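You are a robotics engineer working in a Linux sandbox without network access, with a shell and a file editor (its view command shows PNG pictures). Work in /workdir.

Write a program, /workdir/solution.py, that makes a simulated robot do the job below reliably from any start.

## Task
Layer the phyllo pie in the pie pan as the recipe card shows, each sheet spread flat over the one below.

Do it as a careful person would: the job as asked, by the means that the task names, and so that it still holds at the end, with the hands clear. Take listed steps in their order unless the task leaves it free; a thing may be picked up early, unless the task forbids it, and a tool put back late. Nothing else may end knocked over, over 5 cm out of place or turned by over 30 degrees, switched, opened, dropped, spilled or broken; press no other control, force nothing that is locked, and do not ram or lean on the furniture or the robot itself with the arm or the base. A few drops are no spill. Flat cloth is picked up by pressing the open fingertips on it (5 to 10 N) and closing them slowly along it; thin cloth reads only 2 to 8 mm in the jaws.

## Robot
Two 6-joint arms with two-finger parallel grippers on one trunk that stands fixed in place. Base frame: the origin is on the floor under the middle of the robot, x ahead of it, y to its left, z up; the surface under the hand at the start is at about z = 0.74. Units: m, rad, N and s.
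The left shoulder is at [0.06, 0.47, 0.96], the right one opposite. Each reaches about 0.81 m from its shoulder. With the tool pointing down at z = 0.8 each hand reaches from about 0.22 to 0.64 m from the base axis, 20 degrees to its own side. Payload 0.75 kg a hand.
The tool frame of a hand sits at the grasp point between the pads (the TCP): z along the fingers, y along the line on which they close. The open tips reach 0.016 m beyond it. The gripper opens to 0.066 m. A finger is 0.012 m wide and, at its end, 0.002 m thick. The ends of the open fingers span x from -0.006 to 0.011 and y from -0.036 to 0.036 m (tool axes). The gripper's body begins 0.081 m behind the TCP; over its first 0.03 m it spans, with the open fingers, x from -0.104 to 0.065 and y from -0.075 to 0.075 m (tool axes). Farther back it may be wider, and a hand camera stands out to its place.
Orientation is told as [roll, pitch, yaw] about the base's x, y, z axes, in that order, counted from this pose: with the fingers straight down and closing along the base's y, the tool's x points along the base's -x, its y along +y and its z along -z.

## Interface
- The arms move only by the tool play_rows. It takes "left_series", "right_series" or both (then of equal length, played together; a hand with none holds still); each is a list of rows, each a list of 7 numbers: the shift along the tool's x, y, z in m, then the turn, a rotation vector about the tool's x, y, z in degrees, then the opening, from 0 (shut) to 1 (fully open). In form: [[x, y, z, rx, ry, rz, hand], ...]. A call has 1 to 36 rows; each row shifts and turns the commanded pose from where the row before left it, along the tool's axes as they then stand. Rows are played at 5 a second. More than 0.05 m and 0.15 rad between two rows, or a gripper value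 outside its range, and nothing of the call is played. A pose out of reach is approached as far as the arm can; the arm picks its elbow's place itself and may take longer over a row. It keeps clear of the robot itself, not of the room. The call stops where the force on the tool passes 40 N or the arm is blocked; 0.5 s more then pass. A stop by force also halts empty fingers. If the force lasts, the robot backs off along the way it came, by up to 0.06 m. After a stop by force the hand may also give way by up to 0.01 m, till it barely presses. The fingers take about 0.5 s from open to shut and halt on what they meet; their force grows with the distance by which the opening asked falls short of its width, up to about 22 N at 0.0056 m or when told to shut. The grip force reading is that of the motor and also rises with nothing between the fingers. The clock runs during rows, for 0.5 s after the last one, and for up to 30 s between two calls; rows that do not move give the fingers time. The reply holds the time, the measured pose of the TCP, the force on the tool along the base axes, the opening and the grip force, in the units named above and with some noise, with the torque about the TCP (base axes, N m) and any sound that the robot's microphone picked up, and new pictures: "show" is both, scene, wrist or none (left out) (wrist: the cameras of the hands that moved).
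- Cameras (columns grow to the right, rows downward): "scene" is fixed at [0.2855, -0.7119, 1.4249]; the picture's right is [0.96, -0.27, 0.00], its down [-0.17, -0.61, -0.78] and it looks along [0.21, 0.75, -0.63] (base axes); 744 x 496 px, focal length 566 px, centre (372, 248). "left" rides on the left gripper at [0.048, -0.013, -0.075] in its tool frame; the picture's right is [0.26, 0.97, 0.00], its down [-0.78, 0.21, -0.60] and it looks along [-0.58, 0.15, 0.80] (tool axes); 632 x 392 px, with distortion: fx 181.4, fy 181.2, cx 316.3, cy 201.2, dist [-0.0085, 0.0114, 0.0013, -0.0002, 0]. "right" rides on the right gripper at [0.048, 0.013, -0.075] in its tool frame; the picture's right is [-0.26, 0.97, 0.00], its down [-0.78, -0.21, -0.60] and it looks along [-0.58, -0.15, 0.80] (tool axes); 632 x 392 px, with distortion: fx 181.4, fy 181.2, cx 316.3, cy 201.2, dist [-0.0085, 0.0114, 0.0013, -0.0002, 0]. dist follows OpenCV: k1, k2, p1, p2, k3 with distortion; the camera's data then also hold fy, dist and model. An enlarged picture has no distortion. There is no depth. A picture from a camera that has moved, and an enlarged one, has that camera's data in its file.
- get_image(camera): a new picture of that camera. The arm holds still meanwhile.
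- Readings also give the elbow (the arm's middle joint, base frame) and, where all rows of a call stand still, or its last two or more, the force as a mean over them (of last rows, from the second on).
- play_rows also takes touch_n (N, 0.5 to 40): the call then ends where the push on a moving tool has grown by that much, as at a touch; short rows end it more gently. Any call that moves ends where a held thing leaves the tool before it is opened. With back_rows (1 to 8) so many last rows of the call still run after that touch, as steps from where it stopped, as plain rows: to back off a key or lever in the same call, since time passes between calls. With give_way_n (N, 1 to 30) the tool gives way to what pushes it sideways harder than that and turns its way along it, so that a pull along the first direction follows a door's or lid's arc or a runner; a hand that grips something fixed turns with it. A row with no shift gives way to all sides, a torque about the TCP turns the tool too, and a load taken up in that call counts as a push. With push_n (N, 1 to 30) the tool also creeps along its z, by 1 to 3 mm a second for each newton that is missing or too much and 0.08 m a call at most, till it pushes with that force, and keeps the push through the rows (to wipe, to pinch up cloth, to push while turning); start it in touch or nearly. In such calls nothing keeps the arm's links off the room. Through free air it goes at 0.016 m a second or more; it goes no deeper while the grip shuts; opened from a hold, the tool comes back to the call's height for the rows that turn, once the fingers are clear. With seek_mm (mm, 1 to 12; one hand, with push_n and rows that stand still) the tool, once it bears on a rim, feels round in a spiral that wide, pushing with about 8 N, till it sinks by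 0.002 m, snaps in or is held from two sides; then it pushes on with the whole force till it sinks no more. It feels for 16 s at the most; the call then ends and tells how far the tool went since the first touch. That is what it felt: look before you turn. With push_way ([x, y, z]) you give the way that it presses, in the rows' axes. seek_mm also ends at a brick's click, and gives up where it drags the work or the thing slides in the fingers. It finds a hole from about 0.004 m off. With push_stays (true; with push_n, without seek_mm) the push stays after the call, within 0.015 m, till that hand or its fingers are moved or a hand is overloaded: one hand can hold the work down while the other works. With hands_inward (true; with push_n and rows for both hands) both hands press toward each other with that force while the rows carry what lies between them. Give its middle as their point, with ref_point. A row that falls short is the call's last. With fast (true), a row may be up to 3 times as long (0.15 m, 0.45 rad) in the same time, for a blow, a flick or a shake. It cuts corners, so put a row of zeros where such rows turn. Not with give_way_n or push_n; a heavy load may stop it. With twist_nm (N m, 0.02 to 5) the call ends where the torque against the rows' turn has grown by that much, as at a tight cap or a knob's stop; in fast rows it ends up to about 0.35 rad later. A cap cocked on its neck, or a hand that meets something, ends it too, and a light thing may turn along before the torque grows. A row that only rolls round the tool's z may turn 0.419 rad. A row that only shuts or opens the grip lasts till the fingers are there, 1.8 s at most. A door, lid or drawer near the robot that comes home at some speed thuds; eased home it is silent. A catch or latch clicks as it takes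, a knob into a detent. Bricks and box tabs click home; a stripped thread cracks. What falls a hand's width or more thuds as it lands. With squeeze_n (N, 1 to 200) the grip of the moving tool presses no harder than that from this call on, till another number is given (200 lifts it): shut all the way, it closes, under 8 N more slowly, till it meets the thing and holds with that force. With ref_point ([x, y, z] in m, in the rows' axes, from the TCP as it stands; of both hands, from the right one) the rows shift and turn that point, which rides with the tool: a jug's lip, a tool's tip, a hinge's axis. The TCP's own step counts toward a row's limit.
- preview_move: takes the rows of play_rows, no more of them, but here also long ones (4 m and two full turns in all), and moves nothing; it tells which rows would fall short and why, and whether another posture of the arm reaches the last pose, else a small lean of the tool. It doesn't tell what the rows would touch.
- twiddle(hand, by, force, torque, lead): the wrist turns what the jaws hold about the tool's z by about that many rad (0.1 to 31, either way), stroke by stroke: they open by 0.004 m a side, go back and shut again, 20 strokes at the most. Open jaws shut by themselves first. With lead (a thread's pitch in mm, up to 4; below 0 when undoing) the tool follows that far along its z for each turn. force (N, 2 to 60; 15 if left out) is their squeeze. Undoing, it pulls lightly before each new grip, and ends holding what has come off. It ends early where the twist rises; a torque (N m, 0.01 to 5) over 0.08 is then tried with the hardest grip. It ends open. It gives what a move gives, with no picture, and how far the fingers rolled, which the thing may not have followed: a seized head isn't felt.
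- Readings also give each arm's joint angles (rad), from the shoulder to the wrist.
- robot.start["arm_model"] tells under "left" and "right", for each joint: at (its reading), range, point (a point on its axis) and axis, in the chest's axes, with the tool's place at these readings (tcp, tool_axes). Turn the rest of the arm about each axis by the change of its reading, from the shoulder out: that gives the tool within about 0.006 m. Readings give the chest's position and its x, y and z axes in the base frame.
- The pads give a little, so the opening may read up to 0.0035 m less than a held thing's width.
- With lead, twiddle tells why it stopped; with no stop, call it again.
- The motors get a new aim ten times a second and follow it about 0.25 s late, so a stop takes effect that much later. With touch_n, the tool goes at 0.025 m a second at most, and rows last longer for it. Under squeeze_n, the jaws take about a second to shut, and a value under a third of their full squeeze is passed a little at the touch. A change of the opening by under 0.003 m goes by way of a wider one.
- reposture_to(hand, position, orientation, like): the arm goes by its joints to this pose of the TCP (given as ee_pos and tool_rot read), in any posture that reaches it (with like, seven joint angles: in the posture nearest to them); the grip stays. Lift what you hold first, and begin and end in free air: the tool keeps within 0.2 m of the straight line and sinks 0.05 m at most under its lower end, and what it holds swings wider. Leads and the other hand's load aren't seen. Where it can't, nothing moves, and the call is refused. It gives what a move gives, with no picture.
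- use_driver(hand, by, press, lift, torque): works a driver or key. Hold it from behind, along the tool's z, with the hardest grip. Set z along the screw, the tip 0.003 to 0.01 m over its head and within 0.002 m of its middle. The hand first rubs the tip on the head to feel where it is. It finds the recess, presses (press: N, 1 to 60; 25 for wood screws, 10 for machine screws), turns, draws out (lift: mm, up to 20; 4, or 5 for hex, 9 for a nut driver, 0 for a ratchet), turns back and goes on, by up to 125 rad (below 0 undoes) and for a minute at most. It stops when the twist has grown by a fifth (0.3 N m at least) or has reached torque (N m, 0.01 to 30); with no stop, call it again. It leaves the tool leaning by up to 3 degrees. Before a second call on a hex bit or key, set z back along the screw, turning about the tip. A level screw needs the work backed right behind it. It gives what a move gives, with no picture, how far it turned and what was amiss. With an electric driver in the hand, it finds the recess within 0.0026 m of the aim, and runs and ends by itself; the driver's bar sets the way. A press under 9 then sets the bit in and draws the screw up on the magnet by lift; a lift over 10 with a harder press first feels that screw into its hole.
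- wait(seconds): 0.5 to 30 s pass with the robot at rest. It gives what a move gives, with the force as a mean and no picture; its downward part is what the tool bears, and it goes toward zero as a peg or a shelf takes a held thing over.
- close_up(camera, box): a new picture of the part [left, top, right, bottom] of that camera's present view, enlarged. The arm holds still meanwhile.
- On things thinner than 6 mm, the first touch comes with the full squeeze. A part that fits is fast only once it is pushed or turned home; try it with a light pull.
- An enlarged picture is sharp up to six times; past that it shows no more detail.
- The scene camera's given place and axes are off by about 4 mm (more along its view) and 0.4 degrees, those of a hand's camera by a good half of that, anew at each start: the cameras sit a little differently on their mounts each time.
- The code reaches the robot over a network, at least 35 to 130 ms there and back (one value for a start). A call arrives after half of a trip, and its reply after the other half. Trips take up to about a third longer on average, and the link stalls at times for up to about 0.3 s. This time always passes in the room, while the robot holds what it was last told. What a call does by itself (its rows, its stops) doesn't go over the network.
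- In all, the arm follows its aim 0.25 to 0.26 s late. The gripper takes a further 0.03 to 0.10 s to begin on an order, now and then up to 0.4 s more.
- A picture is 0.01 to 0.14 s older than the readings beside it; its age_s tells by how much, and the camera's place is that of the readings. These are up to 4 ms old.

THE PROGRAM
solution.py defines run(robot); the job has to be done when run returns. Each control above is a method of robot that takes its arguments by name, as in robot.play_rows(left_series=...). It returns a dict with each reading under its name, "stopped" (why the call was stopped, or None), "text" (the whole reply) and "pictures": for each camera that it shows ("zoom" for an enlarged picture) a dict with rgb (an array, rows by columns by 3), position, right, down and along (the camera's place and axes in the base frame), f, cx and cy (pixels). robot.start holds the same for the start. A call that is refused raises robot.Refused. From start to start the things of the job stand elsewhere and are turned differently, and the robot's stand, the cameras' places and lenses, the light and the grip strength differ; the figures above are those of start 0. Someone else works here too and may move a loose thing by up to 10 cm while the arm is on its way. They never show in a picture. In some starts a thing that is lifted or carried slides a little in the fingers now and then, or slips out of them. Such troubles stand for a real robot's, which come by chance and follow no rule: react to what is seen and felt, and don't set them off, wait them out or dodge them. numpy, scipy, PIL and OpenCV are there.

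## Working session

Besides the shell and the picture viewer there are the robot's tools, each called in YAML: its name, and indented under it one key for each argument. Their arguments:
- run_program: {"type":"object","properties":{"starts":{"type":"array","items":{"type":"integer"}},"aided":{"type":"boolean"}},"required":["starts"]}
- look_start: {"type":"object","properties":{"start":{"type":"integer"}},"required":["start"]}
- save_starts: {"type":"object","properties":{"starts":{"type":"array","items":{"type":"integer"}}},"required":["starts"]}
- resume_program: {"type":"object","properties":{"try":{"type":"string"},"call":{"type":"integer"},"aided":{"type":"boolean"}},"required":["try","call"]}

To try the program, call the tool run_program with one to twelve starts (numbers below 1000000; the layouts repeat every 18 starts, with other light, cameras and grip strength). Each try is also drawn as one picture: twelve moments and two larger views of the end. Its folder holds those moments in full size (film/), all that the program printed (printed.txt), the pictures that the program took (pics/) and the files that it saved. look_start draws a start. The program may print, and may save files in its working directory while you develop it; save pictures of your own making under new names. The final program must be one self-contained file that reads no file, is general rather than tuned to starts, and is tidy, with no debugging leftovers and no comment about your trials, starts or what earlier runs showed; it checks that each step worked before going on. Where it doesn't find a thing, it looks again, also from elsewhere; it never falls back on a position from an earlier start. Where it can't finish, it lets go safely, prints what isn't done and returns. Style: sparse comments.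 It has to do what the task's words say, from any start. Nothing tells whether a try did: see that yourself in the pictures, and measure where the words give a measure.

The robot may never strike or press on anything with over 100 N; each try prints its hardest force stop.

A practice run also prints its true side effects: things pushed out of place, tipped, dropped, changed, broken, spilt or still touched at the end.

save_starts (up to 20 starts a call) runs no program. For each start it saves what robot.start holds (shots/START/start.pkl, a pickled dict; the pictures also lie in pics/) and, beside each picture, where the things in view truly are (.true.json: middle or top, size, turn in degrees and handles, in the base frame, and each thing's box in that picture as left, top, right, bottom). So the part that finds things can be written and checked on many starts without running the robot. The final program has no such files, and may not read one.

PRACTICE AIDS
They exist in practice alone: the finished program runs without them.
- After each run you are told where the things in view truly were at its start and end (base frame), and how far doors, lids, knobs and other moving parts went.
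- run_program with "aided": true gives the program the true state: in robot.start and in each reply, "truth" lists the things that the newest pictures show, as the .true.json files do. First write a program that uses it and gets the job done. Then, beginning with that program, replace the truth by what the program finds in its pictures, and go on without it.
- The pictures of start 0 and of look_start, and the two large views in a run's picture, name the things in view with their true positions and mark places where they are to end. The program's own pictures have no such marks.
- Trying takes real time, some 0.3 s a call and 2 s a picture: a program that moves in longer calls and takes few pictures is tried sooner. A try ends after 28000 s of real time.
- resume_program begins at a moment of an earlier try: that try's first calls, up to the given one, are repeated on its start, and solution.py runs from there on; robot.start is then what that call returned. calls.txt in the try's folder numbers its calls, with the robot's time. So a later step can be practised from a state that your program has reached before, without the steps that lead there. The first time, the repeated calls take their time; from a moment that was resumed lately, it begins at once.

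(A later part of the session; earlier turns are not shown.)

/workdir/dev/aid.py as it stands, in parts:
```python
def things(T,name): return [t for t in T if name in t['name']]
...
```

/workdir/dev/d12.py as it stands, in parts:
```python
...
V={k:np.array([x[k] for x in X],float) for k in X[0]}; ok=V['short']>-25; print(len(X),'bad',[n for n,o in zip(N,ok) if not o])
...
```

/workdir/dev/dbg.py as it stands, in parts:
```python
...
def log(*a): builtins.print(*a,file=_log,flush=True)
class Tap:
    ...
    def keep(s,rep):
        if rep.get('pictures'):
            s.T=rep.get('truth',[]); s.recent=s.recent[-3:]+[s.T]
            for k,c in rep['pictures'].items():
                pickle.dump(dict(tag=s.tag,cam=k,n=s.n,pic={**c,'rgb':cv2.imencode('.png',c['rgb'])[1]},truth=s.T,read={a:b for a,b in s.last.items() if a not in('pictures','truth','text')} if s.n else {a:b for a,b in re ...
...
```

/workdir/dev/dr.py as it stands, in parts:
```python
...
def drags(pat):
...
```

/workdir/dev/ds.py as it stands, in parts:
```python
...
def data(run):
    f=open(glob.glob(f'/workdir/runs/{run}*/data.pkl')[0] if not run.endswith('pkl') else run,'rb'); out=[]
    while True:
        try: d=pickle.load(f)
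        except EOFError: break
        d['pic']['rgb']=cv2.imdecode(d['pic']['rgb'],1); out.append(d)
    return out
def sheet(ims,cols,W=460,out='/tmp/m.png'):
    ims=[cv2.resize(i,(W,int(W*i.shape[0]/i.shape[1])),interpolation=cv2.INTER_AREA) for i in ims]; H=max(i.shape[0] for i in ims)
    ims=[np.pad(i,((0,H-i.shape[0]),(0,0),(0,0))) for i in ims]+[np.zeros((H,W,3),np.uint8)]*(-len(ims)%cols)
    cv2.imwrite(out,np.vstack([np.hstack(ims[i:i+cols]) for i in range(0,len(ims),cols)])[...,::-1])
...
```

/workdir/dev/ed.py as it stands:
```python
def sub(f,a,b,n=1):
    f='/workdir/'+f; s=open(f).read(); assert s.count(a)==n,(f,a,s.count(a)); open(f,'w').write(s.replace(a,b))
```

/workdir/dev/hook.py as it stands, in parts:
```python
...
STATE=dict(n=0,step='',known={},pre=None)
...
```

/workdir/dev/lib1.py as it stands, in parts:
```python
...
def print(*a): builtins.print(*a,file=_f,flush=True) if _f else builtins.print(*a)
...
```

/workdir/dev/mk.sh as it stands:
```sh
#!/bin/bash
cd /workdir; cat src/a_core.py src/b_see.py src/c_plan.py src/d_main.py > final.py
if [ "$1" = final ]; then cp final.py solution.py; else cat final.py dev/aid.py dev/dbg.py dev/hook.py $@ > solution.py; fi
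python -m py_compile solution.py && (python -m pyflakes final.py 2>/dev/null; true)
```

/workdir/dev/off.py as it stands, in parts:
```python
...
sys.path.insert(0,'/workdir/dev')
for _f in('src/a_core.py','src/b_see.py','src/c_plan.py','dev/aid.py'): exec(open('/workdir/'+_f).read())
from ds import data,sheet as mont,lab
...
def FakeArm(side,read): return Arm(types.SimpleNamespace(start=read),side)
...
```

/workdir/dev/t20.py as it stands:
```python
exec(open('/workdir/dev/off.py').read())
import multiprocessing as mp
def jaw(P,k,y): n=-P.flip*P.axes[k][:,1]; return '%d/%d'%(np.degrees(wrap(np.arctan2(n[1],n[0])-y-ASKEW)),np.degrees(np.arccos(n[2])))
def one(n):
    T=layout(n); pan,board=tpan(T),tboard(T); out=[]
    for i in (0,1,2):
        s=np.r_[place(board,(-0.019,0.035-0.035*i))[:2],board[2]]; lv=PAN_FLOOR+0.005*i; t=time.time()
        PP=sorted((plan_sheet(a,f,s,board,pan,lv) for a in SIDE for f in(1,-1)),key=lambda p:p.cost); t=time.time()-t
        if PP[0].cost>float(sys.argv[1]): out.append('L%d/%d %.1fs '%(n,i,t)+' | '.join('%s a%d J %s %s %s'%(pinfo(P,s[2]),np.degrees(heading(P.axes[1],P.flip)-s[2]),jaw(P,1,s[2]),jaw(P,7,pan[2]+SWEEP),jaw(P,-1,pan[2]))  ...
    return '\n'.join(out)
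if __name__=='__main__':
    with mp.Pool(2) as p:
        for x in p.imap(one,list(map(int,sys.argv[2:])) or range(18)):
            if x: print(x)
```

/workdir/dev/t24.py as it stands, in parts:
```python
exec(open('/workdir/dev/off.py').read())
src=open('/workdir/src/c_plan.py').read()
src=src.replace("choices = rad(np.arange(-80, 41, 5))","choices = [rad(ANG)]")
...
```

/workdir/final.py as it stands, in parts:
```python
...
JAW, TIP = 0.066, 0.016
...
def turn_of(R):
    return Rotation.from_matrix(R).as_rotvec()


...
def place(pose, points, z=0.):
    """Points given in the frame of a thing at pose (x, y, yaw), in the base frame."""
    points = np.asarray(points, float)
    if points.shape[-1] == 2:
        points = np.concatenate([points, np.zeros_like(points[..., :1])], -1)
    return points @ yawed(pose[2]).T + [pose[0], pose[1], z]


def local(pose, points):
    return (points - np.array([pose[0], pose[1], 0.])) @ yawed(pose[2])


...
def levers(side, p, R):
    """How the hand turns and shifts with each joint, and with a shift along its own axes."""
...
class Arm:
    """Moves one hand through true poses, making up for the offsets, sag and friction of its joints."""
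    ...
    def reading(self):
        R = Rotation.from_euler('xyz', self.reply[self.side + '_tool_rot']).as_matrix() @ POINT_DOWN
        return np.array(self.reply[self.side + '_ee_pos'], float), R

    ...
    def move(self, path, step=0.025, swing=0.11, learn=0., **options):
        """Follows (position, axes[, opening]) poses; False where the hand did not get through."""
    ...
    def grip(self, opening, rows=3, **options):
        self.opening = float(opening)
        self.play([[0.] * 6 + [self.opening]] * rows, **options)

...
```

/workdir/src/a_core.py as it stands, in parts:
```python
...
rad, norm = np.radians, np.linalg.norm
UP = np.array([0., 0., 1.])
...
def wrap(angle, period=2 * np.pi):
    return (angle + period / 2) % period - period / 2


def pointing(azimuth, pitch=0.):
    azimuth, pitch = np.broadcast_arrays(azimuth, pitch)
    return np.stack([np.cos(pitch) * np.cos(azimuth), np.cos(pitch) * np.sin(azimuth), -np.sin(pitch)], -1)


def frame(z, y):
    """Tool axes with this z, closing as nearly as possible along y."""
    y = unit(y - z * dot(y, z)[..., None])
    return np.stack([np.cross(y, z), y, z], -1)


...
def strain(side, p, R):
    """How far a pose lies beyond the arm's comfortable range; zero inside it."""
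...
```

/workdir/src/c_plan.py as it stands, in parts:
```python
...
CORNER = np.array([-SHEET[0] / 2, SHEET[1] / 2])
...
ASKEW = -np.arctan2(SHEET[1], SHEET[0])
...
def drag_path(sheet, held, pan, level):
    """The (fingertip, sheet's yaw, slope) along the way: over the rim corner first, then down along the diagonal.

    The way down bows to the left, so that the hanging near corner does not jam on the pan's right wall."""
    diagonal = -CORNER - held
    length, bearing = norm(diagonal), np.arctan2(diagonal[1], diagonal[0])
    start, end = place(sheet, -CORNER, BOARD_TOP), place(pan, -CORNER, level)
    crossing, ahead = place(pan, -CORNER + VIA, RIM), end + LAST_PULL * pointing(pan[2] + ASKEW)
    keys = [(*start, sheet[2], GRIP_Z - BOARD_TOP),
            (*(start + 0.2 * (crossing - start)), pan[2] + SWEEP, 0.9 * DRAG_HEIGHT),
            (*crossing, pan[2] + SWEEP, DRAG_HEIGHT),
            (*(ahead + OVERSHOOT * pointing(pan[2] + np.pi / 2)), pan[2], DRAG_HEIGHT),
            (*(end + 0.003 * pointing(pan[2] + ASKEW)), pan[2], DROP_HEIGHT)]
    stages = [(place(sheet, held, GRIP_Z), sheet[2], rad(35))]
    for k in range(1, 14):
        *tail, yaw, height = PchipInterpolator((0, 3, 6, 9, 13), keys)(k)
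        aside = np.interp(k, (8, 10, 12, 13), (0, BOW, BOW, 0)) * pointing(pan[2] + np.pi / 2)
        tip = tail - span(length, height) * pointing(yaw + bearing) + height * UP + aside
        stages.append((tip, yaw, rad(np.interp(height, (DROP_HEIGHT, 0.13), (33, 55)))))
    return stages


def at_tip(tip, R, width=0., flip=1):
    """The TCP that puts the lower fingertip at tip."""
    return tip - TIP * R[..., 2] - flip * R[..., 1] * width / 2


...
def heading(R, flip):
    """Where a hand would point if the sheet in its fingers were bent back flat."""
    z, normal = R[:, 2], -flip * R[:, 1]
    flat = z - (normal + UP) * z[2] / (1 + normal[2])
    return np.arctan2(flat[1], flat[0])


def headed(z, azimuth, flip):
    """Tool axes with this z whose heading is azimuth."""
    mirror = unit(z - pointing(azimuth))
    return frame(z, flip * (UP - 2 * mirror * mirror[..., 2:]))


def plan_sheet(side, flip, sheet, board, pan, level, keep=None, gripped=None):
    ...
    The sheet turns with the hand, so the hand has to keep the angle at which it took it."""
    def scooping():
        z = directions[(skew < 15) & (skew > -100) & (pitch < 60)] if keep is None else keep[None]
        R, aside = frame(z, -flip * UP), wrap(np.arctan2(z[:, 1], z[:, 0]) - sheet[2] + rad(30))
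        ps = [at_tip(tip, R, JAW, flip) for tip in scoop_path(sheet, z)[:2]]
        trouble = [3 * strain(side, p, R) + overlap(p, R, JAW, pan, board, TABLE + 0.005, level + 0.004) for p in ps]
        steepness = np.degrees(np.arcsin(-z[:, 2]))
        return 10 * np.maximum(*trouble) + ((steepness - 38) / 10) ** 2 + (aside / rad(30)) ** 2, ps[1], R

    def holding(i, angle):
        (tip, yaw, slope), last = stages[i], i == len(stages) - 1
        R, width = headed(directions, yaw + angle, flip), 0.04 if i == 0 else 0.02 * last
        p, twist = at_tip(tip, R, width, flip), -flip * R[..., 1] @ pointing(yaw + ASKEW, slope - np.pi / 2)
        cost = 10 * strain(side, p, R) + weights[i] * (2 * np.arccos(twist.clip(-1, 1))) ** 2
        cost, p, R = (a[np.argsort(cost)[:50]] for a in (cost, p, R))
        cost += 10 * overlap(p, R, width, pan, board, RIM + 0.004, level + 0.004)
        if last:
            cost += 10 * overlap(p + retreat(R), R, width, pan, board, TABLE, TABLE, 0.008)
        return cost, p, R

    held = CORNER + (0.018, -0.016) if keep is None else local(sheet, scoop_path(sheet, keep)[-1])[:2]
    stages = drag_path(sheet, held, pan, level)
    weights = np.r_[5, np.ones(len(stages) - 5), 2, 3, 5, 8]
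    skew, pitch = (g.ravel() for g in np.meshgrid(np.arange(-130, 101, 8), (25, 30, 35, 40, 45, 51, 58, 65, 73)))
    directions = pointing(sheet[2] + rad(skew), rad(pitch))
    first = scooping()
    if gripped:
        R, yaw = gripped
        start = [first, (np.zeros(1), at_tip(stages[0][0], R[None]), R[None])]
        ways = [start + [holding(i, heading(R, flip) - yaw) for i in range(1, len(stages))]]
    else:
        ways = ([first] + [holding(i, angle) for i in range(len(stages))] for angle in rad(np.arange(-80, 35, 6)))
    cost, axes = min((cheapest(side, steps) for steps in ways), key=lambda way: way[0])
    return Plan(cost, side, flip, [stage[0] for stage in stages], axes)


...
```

```bash
cd /workdir; ls -lt dev | awk '{printf "%s:%s ", $8,$9}'; echo; cat dev/sim.py; grep -l "sim" dev/*.py
```

```text
: 03:03:d12.py 03:03:d13.py 02:44:hook.py 02:42:t20.py 02:42:old 02:41:t24.py 02:40:t23.py 02:06:r2.py 02:06:res.py 02:06:r1.py 02:06:ed.py 02:03:d11.py 02:02:d10.py 02:01:v2.py 01:41:g1.py 01:41:v1.py 01:37:d9.py 01:22:d8.py 01:07:off.py 01:05:t25.py 00:47:t22.py 00:47:d7.py 00:46:d6.py 00:42:s3.py 00:42:t21.py 00:40:d5.py 23:07:t18.py 23:06:t19.py 23:04:t17.py 23:02:t16.py 23:02:d4.py 23:01:t15.py 22:23:t14.py 22:22:d3.py 22:21:t13.py 22:20:lay.py 21:55:s2.py 20:21:t10.py 20:21:c_plan_024.py 20:07:fit1.py 20:07:sim.py 19:43:d2.py 19:41:dr.py 19:13:s1.py 18:58:dbg.py 18:38:mk.sh 18:35:t12.py 18:29:aid.py 18:11:ds.py 17:51:lg.sh 17:51:m1.py 17:48:t11.py 17:37:ov.py 17:37:t9.py 17:19:e16.py 17:19:lib3.py 17:19:t8.py 17:02:e15.py 17:02:lib1.py 16:36:e14.py 16:36:lib2.py 16:29:e13.py 16:09:e12.py 15:52:e11.py 15:50:t7.py 15:49:t6.py 15:48:e10.py 15:12:e9.py 15:05:e8.py 14:57:e7.py 14:52:t5.py 14:52:t4.py 14:49:t3.py 14:46:e6.py 14:46:lib0.py 14:42:e5.py 14:32:e4.py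 14:31:t2.py 14:24:e3.py 14:24:t1.py 14:24:truth.py 14:21:e2.py 14:21:ortho.py 14:20:mont.py 14:18:e1.py 
exec(open('/workdir/dev/dr.py').read().split("if __name__")[0])
import mujoco
def quat(R): q=Rotation.from_matrix(R).as_quat(); return np.r_[q[3],q[:3]]
def S(a): return ' '.join('%.6g'%x for x in np.ravel(a))
DEF=dict(nx=9,ny=7,diag=0,young=2e5,mu=0.6,pins=3,soft=0.004,dt=0.002,edge=0.004,mu2=0.3,rad=0.001)
def build(sheet,board,pan,layer,P):
    nx,ny=P['nx'],P['ny']
    L=np.array([(-SHEET[0]/2+SHEET[0]*i/(nx-1),SHEET[1]/2-SHEET[1]*j/(ny-1)) for i in range(nx) for j in range(ny)])
    V=place(sheet,L,BOARD_TOP+P['rad']); el=[]
    for i in range(nx-1):
        for j in range(ny-1):
            a,b,c,d=i*ny+j,i*ny+j+1,(i+1)*ny+j+1,(i+1)*ny+j
            el+=[a,b,c,a,c,d] if (P['diag'] if P['diag']<2 else (i+j+P['diag'])%2)==0 else [a,b,d,b,c,d]
    def box(pose,c,half,R=np.eye(3)): return '<geom type="box" pos="%s" size="%s" quat="%s"/>'%(S(place(pose,np.array(c,float))),S(half),S(quat(yawed(pose[2])@R)))
    g=['<geom type="plane" pos="0 0 %f" size="2 2 .1"/>'%TABLE,box(board,(0,0,0.755),(BOARD[0]/2,BOARD[1]/2,0.015)),box(pan,(0,0,0.734+0.001*layer),(.137,.104,0.01))]
    for s in(1,-1):
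        for z,dx in((0.7595,0.),(0.754,-.002),(0.748,-.004)):
            a,b=.141+dx,.1085+dx
            for u,v in(((s*a,-b),(s*a,b)),((-a,s*b),(a,s*b))): g+=['<geom type="capsule" size=".0045" fromto="%s" friction="%g"/>'%(S(place(pan,[u,v],z)),P['mu2'])]
        if layer==1: g+=[box(pan,(s*.05,0,0.75),(.017,.017,.005))]
        if layer==2: g+=[box(pan,(s*.05,0,0.7605),(.039,.023,.0055) if P.get('feta',0)==0 else (.023,.039,.0055)),box(pan,(s*.05,0,0.75),(.03,.03,.005))]
    pins=[0,1,ny,ny+1][:P['pins']]
    eq=''.join('<connect body1="s_%d" body2="hand" anchor="0 0 0" solref="%g 1" solimp=".9 .95 .001"/>'%(k,P['soft'] if k else 0.004) for k in pins)
    xml='''<mujoco><option timestep="%g" integrator="implicitfast" solver="CG" iterations="60" tolerance="1e-7" viscosity="0.0005" cone="elliptic"/><size memory="50M"/>
<default><geom friction="%g" solref="0.004 1" priority="1"/></default><worldbody>%s
<body name="hand" mocap="true" pos="%s"/>
<flexcomp name="s" type="direct" dim="2" radius="%g" mass="0.008" point="%s" element="%s"><edge equality="true" solref="%g 1" solimp=".95 .99 .001" damping="0.005"/><contact selfcollide="none" internal="false"/><elasticity young="%g" poisson="0" thickness="0.001" elastic2d="bend" damping="0.002"/></flexcomp>
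</worldbody><equality>%s</equality></mujoco>'''%(P['dt'],P['mu'],''.join(g),S(V[0]),P['rad'],S(V),' '.join(map(str,el)),P['edge'],P['young'],eq)
    m=mujoco.MjModel.from_xml_string(xml); return m,mujoco.MjData(m),V,[0,ny-1,nx*ny-1,(nx-1)*ny]
def flatten(R,flip):
    n=-flip*R[:,1]; ax=np.cross(n,UP); return turn(unit(ax+1e-12)*np.arctan2(norm(ax),n[2]))@R
def simulate(sheet,board,pan,layer,flip,path,P,speed=0.09,release=True):
    """path: (tip,R) with the first at the grip; gives the mesh at each of them and after letting go."""
    P={**DEF,**P}; m,d,V,corners=build(sheet,board,pan,layer,P)
    F=flatten(path[0][1],flip); tip0=np.r_[path[0][0][:2],V[0,2]]; off=V[0]-tip0
    p,Q=tip0,np.eye(3); out=[]
    for tip,R in path:
        Q1=R@F.T; r=turn_of(Q.T@Q1); n=int(max(norm(tip-p)/speed,norm(r)/0.6,0.1)/P['dt']/5)
        for t in np.arange(1,n+1)/n:
            Qt=Q@turn(r*t); d.mocap_pos[0]=p+(tip-p)*t+Qt@off; d.mocap_quat[0]=quat(Qt); mujoco.mj_step(m,d,5)
        p,Q=tip,Q1; out.append(d.flexvert_xpos.copy())
    if release:
        d.eq_active[m.eq_type==mujoco.mjtEq.mjEQ_CONNECT]=0; mujoco.mj_step(m,d,int(0.6/P['dt'])); out.append(d.flexvert_xpos.copy())
    return np.array(out),corners
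def replay(d,P):
    pl=d['plan']; T=d['T']; pan=tpan(T) if things(T,'pan') else d['pan']; board=tboard(T) if things(T,'dough board') else d['board']
    rec=d['rec'][:-1]; K=rec[0]['K']; e=K[3]-K[0]+K[2]-K[1]; y=np.arctan2(e[1],e[0]); sheet=np.r_[(K[2]+place((0,0,y),CORNER))[:2],y]
    path=list(zip(pl.tips,pl.axes[1:])); idx=[min(4*j,len(path)-1) for j in range(len(rec))]
    held=CORNER+(0.018,-0.016); path[0]=(place(sheet,held,GRIP_Z),path[0][1])
    dp=np.array([r['tip']-path[i][0] for r,i in zip(rec,idx)]); dp[0]=0
    path=[(p+[np.interp(i,idx,dp[:,k]) for k in range(3)],R) for i,(p,R) in enumerate(path)]
    X,c=simulate(sheet,board,pan,d['i'],pl.flip,path,P,release=False)
    return X[idx][:,c],np.array([r['K'] if r['K'] is not None else np.full((4,3),np.nan) for r in rec]),pan
def yaw_of(K,pan): e=K[...,2,:]-K[...,0,:]; return np.degrees(np.arctan2(e[...,1],e[...,0])-pan[2])+36.3
dev/fit1.py
dev/sim.py
```

```bash
cd /workdir; export OMP_NUM_THREADS=1 OPENBLAS_NUM_THREADS=1; cat dev/v1.py; python dev/v1.py -0.08 039_start42/0/1,2,3,4,6 039_start51/2/1,2,3,4,6 2>&1 | tail -3
```

```text
exec(open('/workdir/dev/dr.py').read().split("if __name__")[0])
ims=[]
for a in sys.argv[2:]:
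    run,i,ks=a.split('/'); D=data(run); n=int(run.split('start')[1]); tag=sorted({d['tag'] for d in D if 'drag' in d['tag']})[int(i)]
    P=[d for d in D if d['tag']==tag]
    for k in ks:
        d=P[int(k)]; v=view(d,{}); pan=tpan(world(D,0,n)); c=v.project(place(pan,[(0,float(sys.argv[1]))],RIM))[0].astype(int)
        im=np.pad(d['pic']['rgb'],((100,100),(100,100),(0,0)))[c[1]+100-75:c[1]+100+75,c[0]+100-90:c[0]+100+90]
        ims.append(lab(cv2.resize(im,None,fx=2,fy=2,interpolation=cv2.INTER_CUBIC),a[9:]+k))
mont(ims,min(4,len(ims)),330)
    d=P[int(k)]; v=view(d,{}); pan=tpan(world(D,0,n)); c=v.project(place(pan,[(0,float(sys.argv[1]))],RIM))[0].astype(int)
        ~~~^^^
ValueError: invalid literal for int() with base 10: ','
```

```bash
cd /workdir; export OMP_NUM_THREADS=1 OPENBLAS_NUM_THREADS=1; python dev/v1.py -0.06 039_start42/0/1234 039_start51/2/1234 038_start36/1/1234 2>&1 | tail -3
```

```text
(no output)
```

View /tmp/m.png

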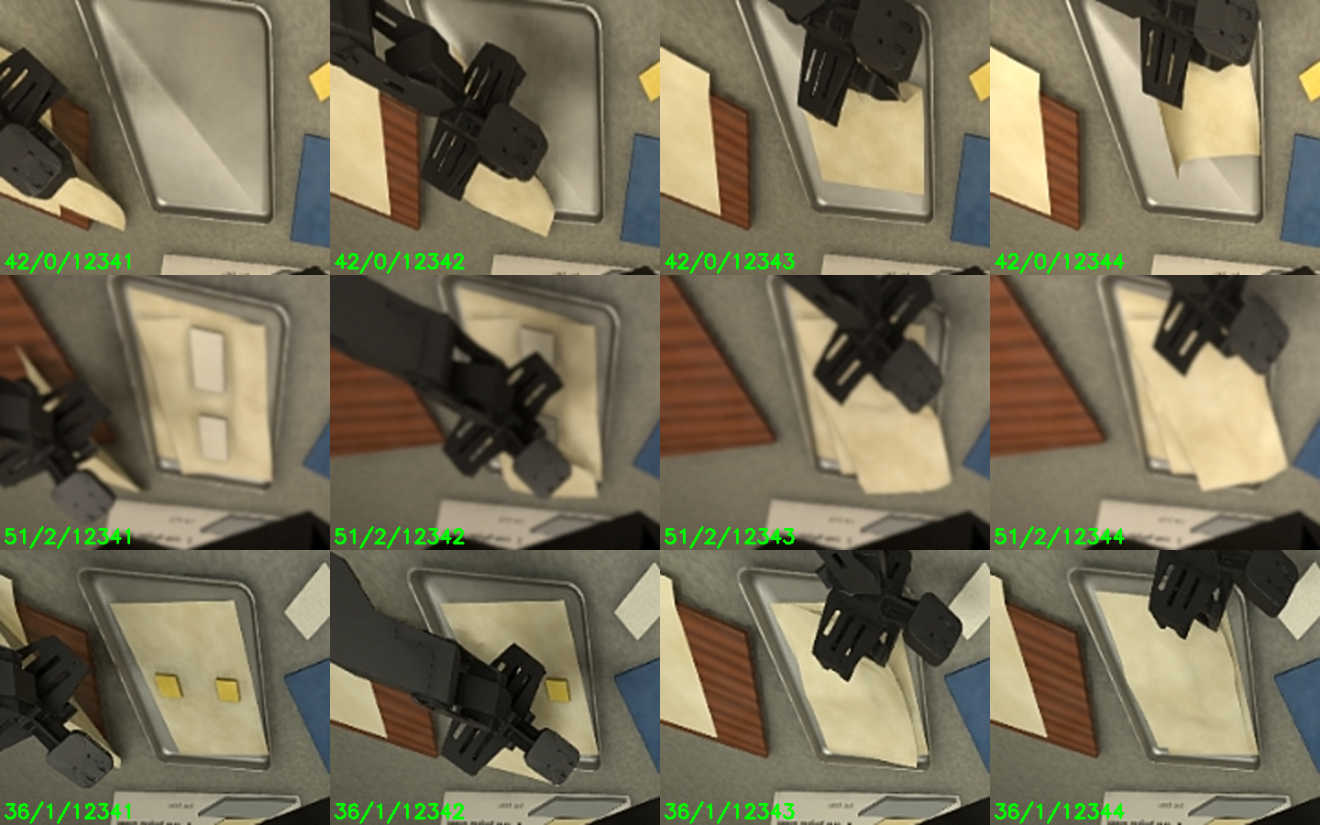

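```bash
cd /workdir; export OMP_NUM_THREADS=1 OPENBLAS_NUM_THREADS=1; cat > /tmp/b.py <<'E'
src=open('/workdir/dev/d12.py').read().split("P=[k for k")[0]; exec(src)
cols='angle gJ gslope eJ eslope byaw hand AC8 YAW MX MY'.split(); print(' '*12,*cols)
for i in np.argsort(V['angle']):
    if V['angle'][i]>-36: print('%-9s'%N[i],'r' if V['right'][i] else 'l','%+d'%V['flip'][i],*['%d'%round(V[c][i]) for c in cols])
m=V['angle']<=-36; print(m.sum(),*['%s %.0f±%.0f'%(c,V[c][m].mean(),V[c][m].std()) for c in cols])
E
python /tmp/b.py 037 038 039
```

```text
96 bad ['038/51/1', '039/42/0']
             angle gJ gslope eJ eslope byaw hand AC8 YAW MX MY
038/53/1  r +1 -36 0 40 1 51 0 0 -39 2 6 -1
037/48/0  l -1 -35 -1 51 1 73 -13 1 -46 6 -5 7
039/41/0  r +1 -33 10 74 -1 51 2 -1 -55 -2 10 -8
038/53/0  r +1 -31 0 45 1 45 1 1 -46 3 12 -2
039/23/0  r +1 -28 12 73 -1 41 3 0 -40 2 15 -1
038/41/2  r +1 -26 8 73 1 36 -5 -1 -43 4 6 6
039/23/1  r +1 -26 27 70 -1 36 2 -1 -39 4 13 8
038/41/1  r +1 -24 12 73 2 40 -11 -5 -40 -3 -3 -11
038/38/1  r +1 -23 0 36 5 46 -20 2 -52 3 11 0
039/23/2  r +1 -22 26 67 -5 43 -1 0 -37 12 16 13
038/38/2  r +1 -22 1 36 3 42 -21 2 -54 5 10 5
037/49/1  l -1 -21 0 37 6 52 19 0 -24 8 10 7
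039/41/1  r +1 -21 22 74 2 37 -5 0 -38 5 11 2
039/48/0  l -1 -21 11 45 15 73 -13 1 -52 4 1 1
039/41/2  r +1 -20 20 73 2 37 -5 0 -64 3 4 5
039/49/1  l -1 -18 28 46 8 52 25 0 -31 7 9 7
037/39/1  r +1 -18 2 42 2 37 15 1 -41 1 3 -2
037/39/0  r +1 -18 2 42 4 42 16 0 -41 1 9 -7
039/39/0  r +1 -18 6 41 4 42 18 0 -34 1 15 -5
038/39/0  r +1 -18 2 42 4 42 16 0 -37 6 20 5
037/43/0  r +1 -16 4 42 11 67 12 2 -41 3 2 13
037/43/1  r +1 -16 4 43 11 67 11 2 -34 3 -8 13
039/39/1  r +1 -16 8 41 2 37 16 0 -35 4 10 1
037/44/1  r +1 -16 4 42 4 38 -1 0 -41 1 -4 -1
039/43/0  r +1 -16 11 46 13 67 12 2 -38 6 4 6
037/50/0  l -1 -16 3 43 5 43 2 2 -45 1 -10 4
038/39/2  r +1 -15 5 42 3 38 14 -1 -37 5 11 3
038/39/1  r +1 -15 5 42 3 38 14 -1 -39 4 14 1
039/39/2  r +1 -15 27 40 9 37 22 0 -34 -1 2 -8
037/39/2  r +1 -14 5 42 1 33 13 -1 -37 3 0 -1
039/43/1  r +1 -14 13 46 14 67 10 1 -38 4 -6 9
038/36/1  r +1 -10 5 44 5 38 -18 -1 -50 1 0 -4
038/38/0  r +1 -10 6 44 4 42 -21 -4 -50 -3 6 -6
039/47/2  r +1 -9 28 35 -1 48 19 1 -33 12 22 14
037/44/0  r +1 -9 7 44 8 43 -1 -1 -46 1 -5 -6
037/46/1  l -1 -8 -1 36 4 38 -11 -3 -57 -2 -15 -3
039/50/0  l -1 -8 3 40 7 44 2 0 -60 1 1 -2
038/36/2  r +1 -7 8 44 5 38 -21 -3 -46 2 -10 16
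038/36/0  r +1 -7 9 44 9 44 -21 2 -49 5 7 5
039/49/0  l -1 -7 15 47 20 52 17 0 -45 6 30 -1
038/46/1  l -1 -6 1 35 9 45 -12 1 -42 4 7 5
037/47/1  r +1 -6 2 41 14 55 15 1 -32 11 13 10
039/43/2  r +1 -5 32 40 17 61 13 0 -40 3 -2 4
039/47/1  r +1 -3 29 45 0 51 20 0 -32 6 11 7
038/51/1  r +1 -2 15 65 20 53 20 11 -44 45 32 49
039/47/0  r +1 -1 23 31 5 48 17 0 -49 6 18 4
039/51/2  r +1 -1 29 52 -1 63 27 1 -25 21 14 32
038/45/0  l -1 -1 6 42 12 46 -13 2 -59 2 0 2
037/47/0  r +1 0 3 37 11 46 12 1 -40 2 8 0
038/46/0  l -1 0 3 37 11 46 -12 1 -41 5 7 2
037/41/1  r +1 0 23 80 8 42 -3 0 -58 2 8 11
037/46/0  l -1 1 3 38 12 46 -13 0 -44 5 -2 2
039/51/1  r +1 4 35 59 0 57 21 -1 -51 7 9 9
038/41/0  r +1 4 24 84 13 47 -2 1 -53 2 13 -1
038/42/0  r +1 5 10 43 24 65 -23 4 -41 1 -3 -1
039/33/2  r +1 7 37 52 6 54 19 -1 -36 9 8 12
039/33/1  r +1 10 37 52 6 58 20 0 -45 -3 -3 -7
039/42/0  r +1 14 19 37 20 65 -22 0 -57 11 -40 26
038/48/0  l -1 18 16 47 31 69 -13 2 -31 6 11 1
037/51/1  r +1 18 32 80 22 50 17 0 -54 1 10 18
037/42/0  r +1 37 22 43 36 50 -23 5 -61 4 0 -8
35 angle -62±10 gJ -4±6 gslope 47±5 eJ -5±6 eslope 44±4 byaw -5±12 hand 0±1 AC8 -52±6 YAW 1±4 MX 3±5 MY 3±9
```

```bash
cd /workdir; export OMP_NUM_THREADS=1 OPENBLAS_NUM_THREADS=1; cat dev/fit1.py; ls runs | sed 's/_.*//' | uniq -c | awk '{printf "%s:%s ",$2,$1}'
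```

```text
exec(open('/workdir/dev/sim.py').read())
import multiprocessing as mp,json
D=drags('024'); sub=[D[i] for i in (0,3,6,10,15,17)]
def ev(P):
    try:
        E=[];Y=[]
        for d in sub:
            a,b,pan=replay(d,P); E.append(np.nanmean(np.minimum(norm(a-b,axis=-1),0.1)[[1,2,3,4,-2,-1],1:],1)); Y.append(abs(yaw_of(a,pan)-yaw_of(b,pan))[-1])
        return float(np.mean(E)*1e3),float(np.mean(Y)),P,(np.mean(E,0)*1e3).round().tolist()
    except Exception as e: return 999,0,P
def rnd(r):
    nx,ny=[(7,5),(8,6),(9,7),(10,8)][r.integers(4)]; L=lambda a,b:float('%.2g'%np.exp(r.uniform(np.log(a),np.log(b))))
    return dict(nx=nx,ny=ny,diag=int(r.integers(4)),young=L(1e5,6e6),mu=L(.12,.7),mu2=L(.1,.5),pins=int(r.choice([3,4])),soft=L(.004,.01),edge=L(.004,.01))
if __name__=='__main__':
    r=np.random.default_rng(0); out=[]
    with mp.Pool(2) as p:
        t=time.time()
        for x in p.imap_unordered(ev,[rnd(r) for _ in range(200)]):
            out.append(x)
            if time.time()-t>520: break
    json.dump(out,open('/tmp/fit1.json','w')); print(len(out))
    for x in sorted(out,key=lambda x:x[0])[:16]: print('%.1f %.1f'%x[:2],*x[2:])
002:1 003:1 004:1 005:1 006:2 007:3 008:3 009:4 010:4 011:4 012:1 013:1 014:4 015:4 016:3 017:4 018:4 019:4 020:4 022:4 023:1 024:12 025:12 026:1 027:1 028:1 029:1 030:12 031:1 032:1 033:1 034:1 035:1 036:1 037:12 038:12 039:12 
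```

```bash
cd /workdir; export OMP_NUM_THREADS=1 OPENBLAS_NUM_THREADS=1; cat > dev/mkres.py <<'E'
# usage: mkres.py run/n/i -> dev/case.py with the state at that drag; prints the call number
exec(open('/workdir/dev/dr.py').read().split("if __name__")[0])
run,n,i=sys.argv[1].split('/'); name='%s_start%s'%(run,n); d=drags(name)[int(i)]; D=data(name); tag=sorted({x['tag'] for x in D if 'drag' in x['tag']})[int(i)]
S=[x for x in D if x['tag']==tag]; side=d['plan'].side; A=[];b=[]
for x,r in list(zip(S,d['rec']))[1:6]:
    p,R=FakeArm(side,x['read']).reading(); A.append(levers(side,p,R)); b.append(np.r_[turn_of(r['R']@R.T),r['tip']-TIP*r['R'][:,2]-p])
o=np.linalg.lstsq(np.vstack(A),np.concatenate(b),rcond=1e-4)[0]
P=d['plan']; K=d['rec'][0]['K']; e=K[2]-K[3]; y=np.arctan2(e[1],e[0])+np.pi/2; sheet=np.r_[(K[2]+place((0,0,y),CORNER))[:2],y]
L=lambda a:np.round(np.array(a,float),5).tolist()
open('/workdir/dev/case.py','w').write('\nCASE=%r\n'%dict(side=side,flip=P.flip,tips=L(P.tips),axes=L(P.axes),offsets=L(o),pan=L(d['pan']),board=L(d['board']),level=float(d['level']),sheet=L(sheet)))
print(name,'call',S[0]['n']-1)
E
cat > dev/res2.py <<'E'

def _run(robot):
    C=CASE; side=C['side']; arm=Arm(robot,side); arm.opening=0.; arm.offsets.value=np.array(C['offsets']); arm.grip(0,1,squeeze_n=200)
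    ortho=lambda R:Rotation.from_matrix(R).as_matrix()
    path=[(at_tip(np.array(t),ortho(R)),ortho(R)) for t,R in zip(C['tips'][1:],C['axes'][2:])]; pan=np.array(C['pan']); ims=[]
    for k,ks in enumerate(((0,4),(4,6),(6,8),(8,9),(9,10),(10,11),(11,12),(12,13))):
        arm.move(path[ks[0]:ks[1]],step=0.012,swing=0.07)
        c=robot.start['pictures']['scene'] if 'scene' in robot.start.get('pictures',{}) else None
        r=robot.get_image(camera='scene'); c=r['pictures']['scene']; d=place(pan,(0,-0.03),0.8)-c['position']; u,v=(int(c['f']*d@c[a]/(d@c['along'])+c[b]) for a,b in(('right','cx'),('down','cy')))
        z=robot.close_up(camera='scene',box=[max(u-150,0),max(v-110,0),u+150,v+110])['pictures']['zoom']['rgb']; ims.append(cv2.resize(z,(360,264),interpolation=cv2.INTER_AREA))
        S=[t for t in things(r.get('truth',[]),'sheet') if 'own_corners' in t]; t=max(S,key=lambda t:t['own_corners'][0][2])
        log(ks[1],(local(pan,np.array(t['own_corners']))*1e3-[0,0,744]).round().astype(int).tolist(),t['lies_open'])
    cv2.imwrite('seq.png',np.vstack([np.hstack(ims[:4]),np.hstack(ims[4:])])[...,::-1])
    STATE['T']=r['truth']
E
python dev/mkres.py 039/42/0; dev/mk.sh dev/case.py dev/res2.py
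```

```text
039_start42 call 16
```

resume_program:
  try: "039_start42"
  call: 16
  aided: true

```text
start 42: the program ran to its end; ended at 38 s after 25 calls; force stops 0; side effects: pie sheet is still touched; picture: runs/040_start42/film.png
truly, at the start (base frame, m): half phyllo sheet middle [0.429, -0.298, 0.77], its own corners [[0.354, -0.169, 0.763], [0.284, -0.333, 0.763], [0.506, -0.428, 0.77], [0.576, -0.264, 0.77]], 100% lying open; half phyllo sheet middle [0.443, -0.266, 0.77], its own corners [[0.368, -0.137, 0.762], [0.297, -0.301, 0.763], [0.52, -0.396, 0.771], [0.59, -0.232, 0.77]], 100% lying open; half phyllo sheet middle [0.457, -0.234, 0.77], its own corners [[0.381, -0.105, 0.762], [0.311, -0.268, 0.764], [0.533, -0.364, 0.771], [0.603, -0.2, 0.77]], 100% lying open; butter pat middle [0.442, 0.459, 0.745], turned -168.0 degrees; butter pat middle [0.336, 0.234, 0.745], turned -144.0 degrees; feta slice middle [0.513, 0.338, 0.753], turned 178.0 degrees; feta slice middle [0.306, 0.332, 0.745], turned -75.0 degrees; pie pan middle [0.418, 0.052, 0.752], turned -89.0 degrees; filling board middle [0.511, 0.304, 0.744], turned -94.0 degrees; dough board middle [0.461, -0.274, 0.755], turned -113.0 degrees
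truly, at the end (base frame, m): half phyllo sheet middle [0.429, -0.298, 0.77], its own corners [[0.354, -0.169, 0.763], [0.283, -0.333, 0.763], [0.506, -0.428, 0.77], [0.576, -0.264, 0.77]], 100% lying open; half phyllo sheet middle [0.443, -0.266, 0.77], its own corners [[0.367, -0.137, 0.763], [0.297, -0.3, 0.764], [0.52, -0.395, 0.77], [0.59, -0.232, 0.77]], 100% lying open; half phyllo sheet middle [0.35, 0.068, 0.767], its own corners [[0.31, 0.13, 0.796], [0.309, 0.078, 0.814], [0.459, -0.023, 0.783], [0.453, 0.143, 0.744]], 66% lying open; butter pat middle [0.442, 0.459, 0.745], turned -168.0 degrees; butter pat middle [0.336, 0.234, 0.745], turned -144.0 degrees; feta slice middle [0.513, 0.338, 0.753], turned 178.0 degrees; feta slice middle [0.306, 0.332, 0.745], turned -75.0 degrees; pie pan middle [0.418, 0.052, 0.752], turned -89.0 degrees; filling board middle [0.511, 0.304, 0.744], turned -94.0 degrees; dough board middle [0.461, -0.274, 0.755], turned -113.0 degrees; recipe card middle [0.77, 0.14, 0.873], turned -90.0 degrees
```

```bash
cd /workdir; head -8 runs/040_start42/log.txt
```

```text
4 [[1, -127, 159], [-89, -252, 74], [125, -328, 27], [189, -163, 19]] 0.83
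6 [[28, 3, 161], [-80, -65, 45], [110, -203, -4], [209, -61, 15]] 0.77
8 [[-11, 33, 145], [-100, -68, 39], [120, -147, 14], [174, 21, 20]] 0.8
9 [[-24, 36, 142], [-109, -69, 39], [117, -111, 18], [143, 62, 13]] 0.74
10 [[-30, 50, 137], [-114, -37, 13], [115, -105, 0], [144, 67, 19]] 0.78
11 [[-52, 63, 114], [-126, -42, 11], [111, -79, 0], [118, 99, 0]] 0.84
12 [[-79, 79, 84], [-110, -19, 96], [86, -73, 0], [86, 105, 1]] 0.75
13 [[-104, 80, 52], [-106, 28, 70], [41, -76, 40], [39, 89, 0]] 0.66
```

View /workdir/runs/040_start42/seq.png

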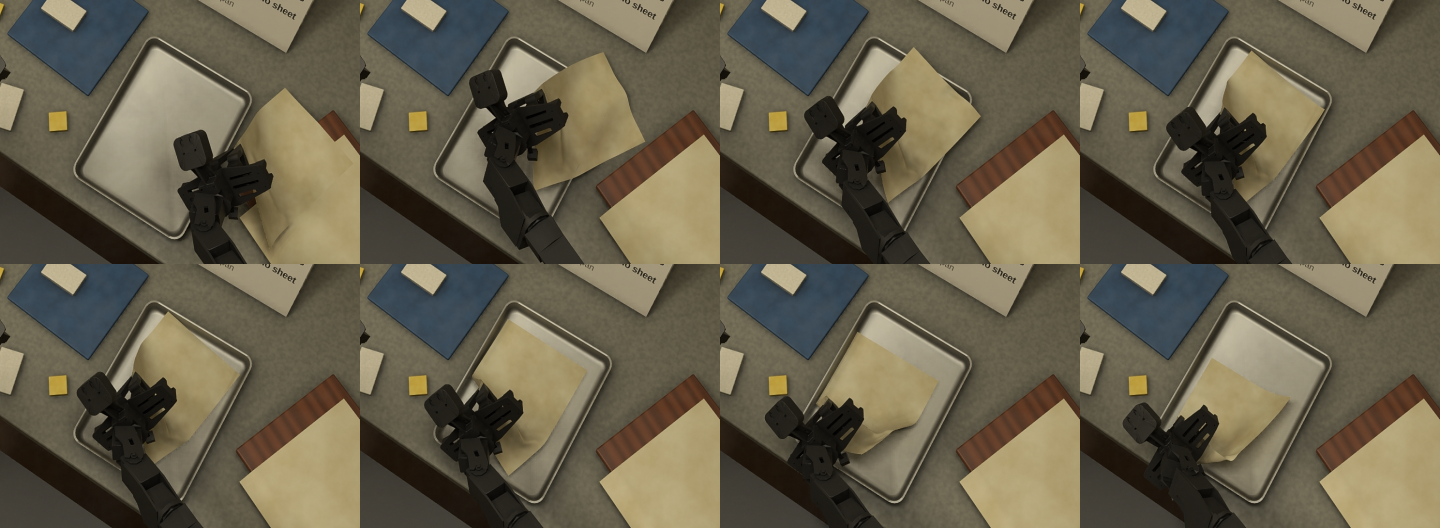

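```bash
cd /workdir; export OMP_NUM_THREADS=1 OPENBLAS_NUM_THREADS=1; python - <<'E'
exec(open('/workdir/dev/ed.py').read())
sub('src/c_plan.py',"""    z, normal = R[:, 2], -flip * R[:, 1]
    flat = z - (normal + UP) * z[2] / (1 + normal[2])
    return np.arctan2(flat[1], flat[0])
""","""    z, normal = R[..., 2], -flip * R[..., 1]
    return bearing(z - (normal + UP) * z[..., 2:] / (1 + normal[..., 2:]))
""")
sub('src/a_core.py',"def frame(z, y):","""def bearing(v):
    return np.arctan2(v[..., 1], v[..., 0])


def frame(z, y):""")
sub('src/c_plan.py',"length, bearing = norm(diagonal), np.arctan2(diagonal[1], diagonal[0])","length = norm(diagonal)")
sub('src/c_plan.py',"pointing(yaw + bearing)","pointing(yaw + bearing(diagonal))")
sub('src/c_plan.py',"""        z = directions[(skew < 15) & (skew > -100) & (pitch < 60)] if keep is None else keep[None]
        R, aside = frame(z, -flip * UP), wrap(np.arctan2(z[:, 1], z[:, 0]) - sheet[2] + rad(30))
""","""        z = directions(range(-98, 15, 4), range(26, 59, 4)) if keep is None else keep[None]
        R, aside = frame(z, -flip * UP), wrap(bearing(z) - sheet[2] + rad(30))
""")
sub('src/c_plan.py',"""        R, width = headed(directions, yaw + angle, flip), 0.04 if i == 0 else 0.02 * last
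        p, twist = at_tip(tip, R, width, flip), -flip * R[..., 1] @ pointing(yaw + ASKEW, slope - np.pi / 2)
        cost = 10 * strain(side, p, R) + weights[i] * (2 * np.arccos(twist.clip(-1, 1))) ** 2
""","""        if i == 0:
            R, width = frame(choices, -flip * pointing(yaw + ASKEW, slope - np.pi / 2)), 0.04
        else:
            R, width = headed(choices, yaw + angle, flip), 0.02 * last
        p, normal = at_tip(tip, R, width, flip), -flip * R[..., 1]
        twist, steeper = wrap(bearing(normal) - yaw - ASKEW), np.arccos(normal[:, 2]) - slope
        cost = (10 * strain(side, p, R) + (wrap(heading(R, flip) - yaw - angle) / rad(2)) ** 2
                + weights[i] * ((np.maximum(twist, -0.6 * twist) / rad(16 if i else 25)) ** 2 + (steeper / rad(30)) ** 2))
""")
sub('src/c_plan.py',"""    skew, pitch = (g.ravel() for g in np.meshgrid(np.arange(-130, 101, 8), (25, 30, 35, 40, 45, 51, 58, 65, 73)))
    directions = pointing(sheet[2] + rad(skew), rad(pitch))
    first = scooping()
""","""    choices, first = directions(range(-130, 101, 6), (25, 30, 35, 40, 45, 51, 58, 65, 73)), scooping()
""")
sub('src/c_plan.py',"""    def scooping():
""","""    def directions(skews, pitches):
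        return pointing(sheet[2] + rad(skews)[:, None], rad(pitches)).reshape(-1, 3)

    def scooping():
""")
sub('src/c_plan.py',"np.arange(-80, 35, 6)","np.arange(-80, 31, 5)")
E
python dev/t20.py 13
```

```text
L1/0 2.5s l+1 c 14 s-34,58 g-64,51 e-52,40 a-56 J -7/52 -2/47 -2/41 | r+1 c 42 s-34,58 g26,58 e50,51 a4 J 20/65 -4/66 4/77
L4/2 2.4s r-1 c 18 s14,54 g20,35 e14,35 a10 J 12/44 -9/62 3/50 | l+1 c 18 s-70,42 g-76,45 e-82,35 a-66 J -9/49 0/46 2/42
L5/0 2.4s r+1 c 23 s-82,54 g-10,73 e-22,40 a-24 J 6/73 -11/57 -4/41 | l+1 c 54 s-86,34 g-76,40 e-76,40 a-67 J -7/44 -7/37 -2/45
L5/1 2.4s r+1 c 31 s-82,58 g-10,73 e-22,40 a-24 J 6/73 -9/64 -4/41 | r-1 c133 s-66,58 g-28,73 e-28,45 a-32 J 1/73 -17/68 -3/45
L5/2 2.4s r+1 c 31 s-82,58 g-22,73 e-28,40 a-29 J 3/73 -17/68 -6/41 | r-1 c137 s-66,58 g-28,73 e-28,45 a-32 J 1/73 -17/68 -3/45
L6/0 2.4s r+1 c 23 s6,42 g2,35 e56,58 a-4 J 4/40 -7/64 2/75 | r-1 c 26 s10,38 g8,35 e62,58 a0 J 6/41 -4/58 7/76
L7/0 2.4s r+1 c 21 s-58,46 g-10,40 e-4,58 a-15 J 3/42 -11/67 0/65 | r-1 c 28 s14,58 g-4,40 e2,58 a-10 J 5/43 -10/61 4/66
L7/1 2.5s r+1 c 20 s-50,46 g-10,40 e-4,58 a-15 J 3/42 -11/67 0/65 | r-1 c 21 s10,50 g-4,40 e2,58 a-10 J 5/43 -10/61 4/66
L7/2 2.5s r+1 c 18 s-18,46 g-10,40 e-4,58 a-15 J 3/42 -11/67 0/65 | r-1 c 18 s-18,46 g-10,40 e-4,58 a-15 J 3/42 -11/67 0/65
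L12/0 2.6s l-1 c 28 s6,46 g-28,45 e-4,73 a-30 J 1/45 -17/58 1/73 | r+1 c 45 s6,46 g26,35 e74,51 a15 J 15/45 1/62 12/84
L13/0 2.6s l+1 c 16 s-66,50 g-76,51 e-94,40 a-64 J -10/54 1/48 -2/45 | l-1 c 16 s-18,54 g-10,40 e-28,51 a-15 J 3/42 -11/57 9/52
L13/1 2.6s l+1 c 14 s-58,50 g-70,51 e-88,40 a-60 J -8/53 -1/49 0/44 | l-1 c 16 s-26,46 g-22,40 e-40,51 a-24 J 1/40 -11/57 2/51
L15/0 2.5s l+1 c 17 s-82,50 g-82,45 e-100,40 a-71 J -11/50 -7/45 0/51 | r+1 c 41 s-82,50 g20,58 e8,40 a0 J 17/63 -4/67 -1/61
L15/1 2.5s r+1 c 36 s-66,58 g20,51 e8,40 a4 J 17/57 -4/67 -1/61 | l+1 c 84 s-82,38 g-88,40 e-100,35 a-77 J -12/47 -2/45 -7/42
L15/2 2.5s r+1 c 38 s-66,50 g14,51 e8,40 a0 J 14/56 -4/67 -1/61 | r-1 c146 s-58,58 g14,51 e8,45 a0 J 14/56 -4/67 5/60
```

```bash
cd /workdir; ls; ls dev src; wc -l src/*.py; cat dev/mk.sh
```

```text
MUJOCO_LOG.TXT
__pycache__
dev
final.py
pics
runs
shots
solution.py
src
start0
tab.py
dev:
aid.py
c_plan_024.py
case.py
d10.py
d11.py
d12.py
d13.py
d2.py
d3.py
d4.py
d5.py
d6.py
d7.py
d8.py
d9.py
dbg.py
dr.py
ds.py
e1.py
e10.py
e11.py
e12.py
e13.py
e14.py
e15.py
e16.py
e2.py
e3.py
e4.py
e5.py
e6.py
e7.py
e8.py
e9.py
ed.py
fit1.py
g1.py
hook.py
lay.py
lg.sh
lib0.py
lib1.py
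lib2.py
lib3.py
m1.py
mk.sh
mkres.py
mont.py
off.py
old
ortho.py
ov.py
r1.py
r2.py
res.py
res2.py
s1.py
s2.py
s3.py
sim.py
t1.py
t10.py
t11.py
t12.py
t13.py
t14.py
t15.py
t16.py
t17.py
t18.py
t19.py
t2.py
t20.py
t21.py
t22.py
t23.py
t24.py
t25.py
t3.py
t4.py
t5.py
t6.py
t7.py
t8.py
t9.py
truth.py
v1.py
v2.py

src:
a_core.py
b_see.py
c_plan.py
d_main.py
  284 src/a_core.py
  406 src/b_see.py
  182 src/c_plan.py
  263 src/d_main.py
 1135 total
#!/bin/bash
cd /workdir; cat src/a_core.py src/b_see.py src/c_plan.py src/d_main.py > final.py
if [ "$1" = final ]; then cp final.py solution.py; else cat final.py dev/aid.py dev/dbg.py dev/hook.py $@ > solution.py; fi
python -m py_compile solution.py && (python -m pyflakes final.py 2>/dev/null; true)
```

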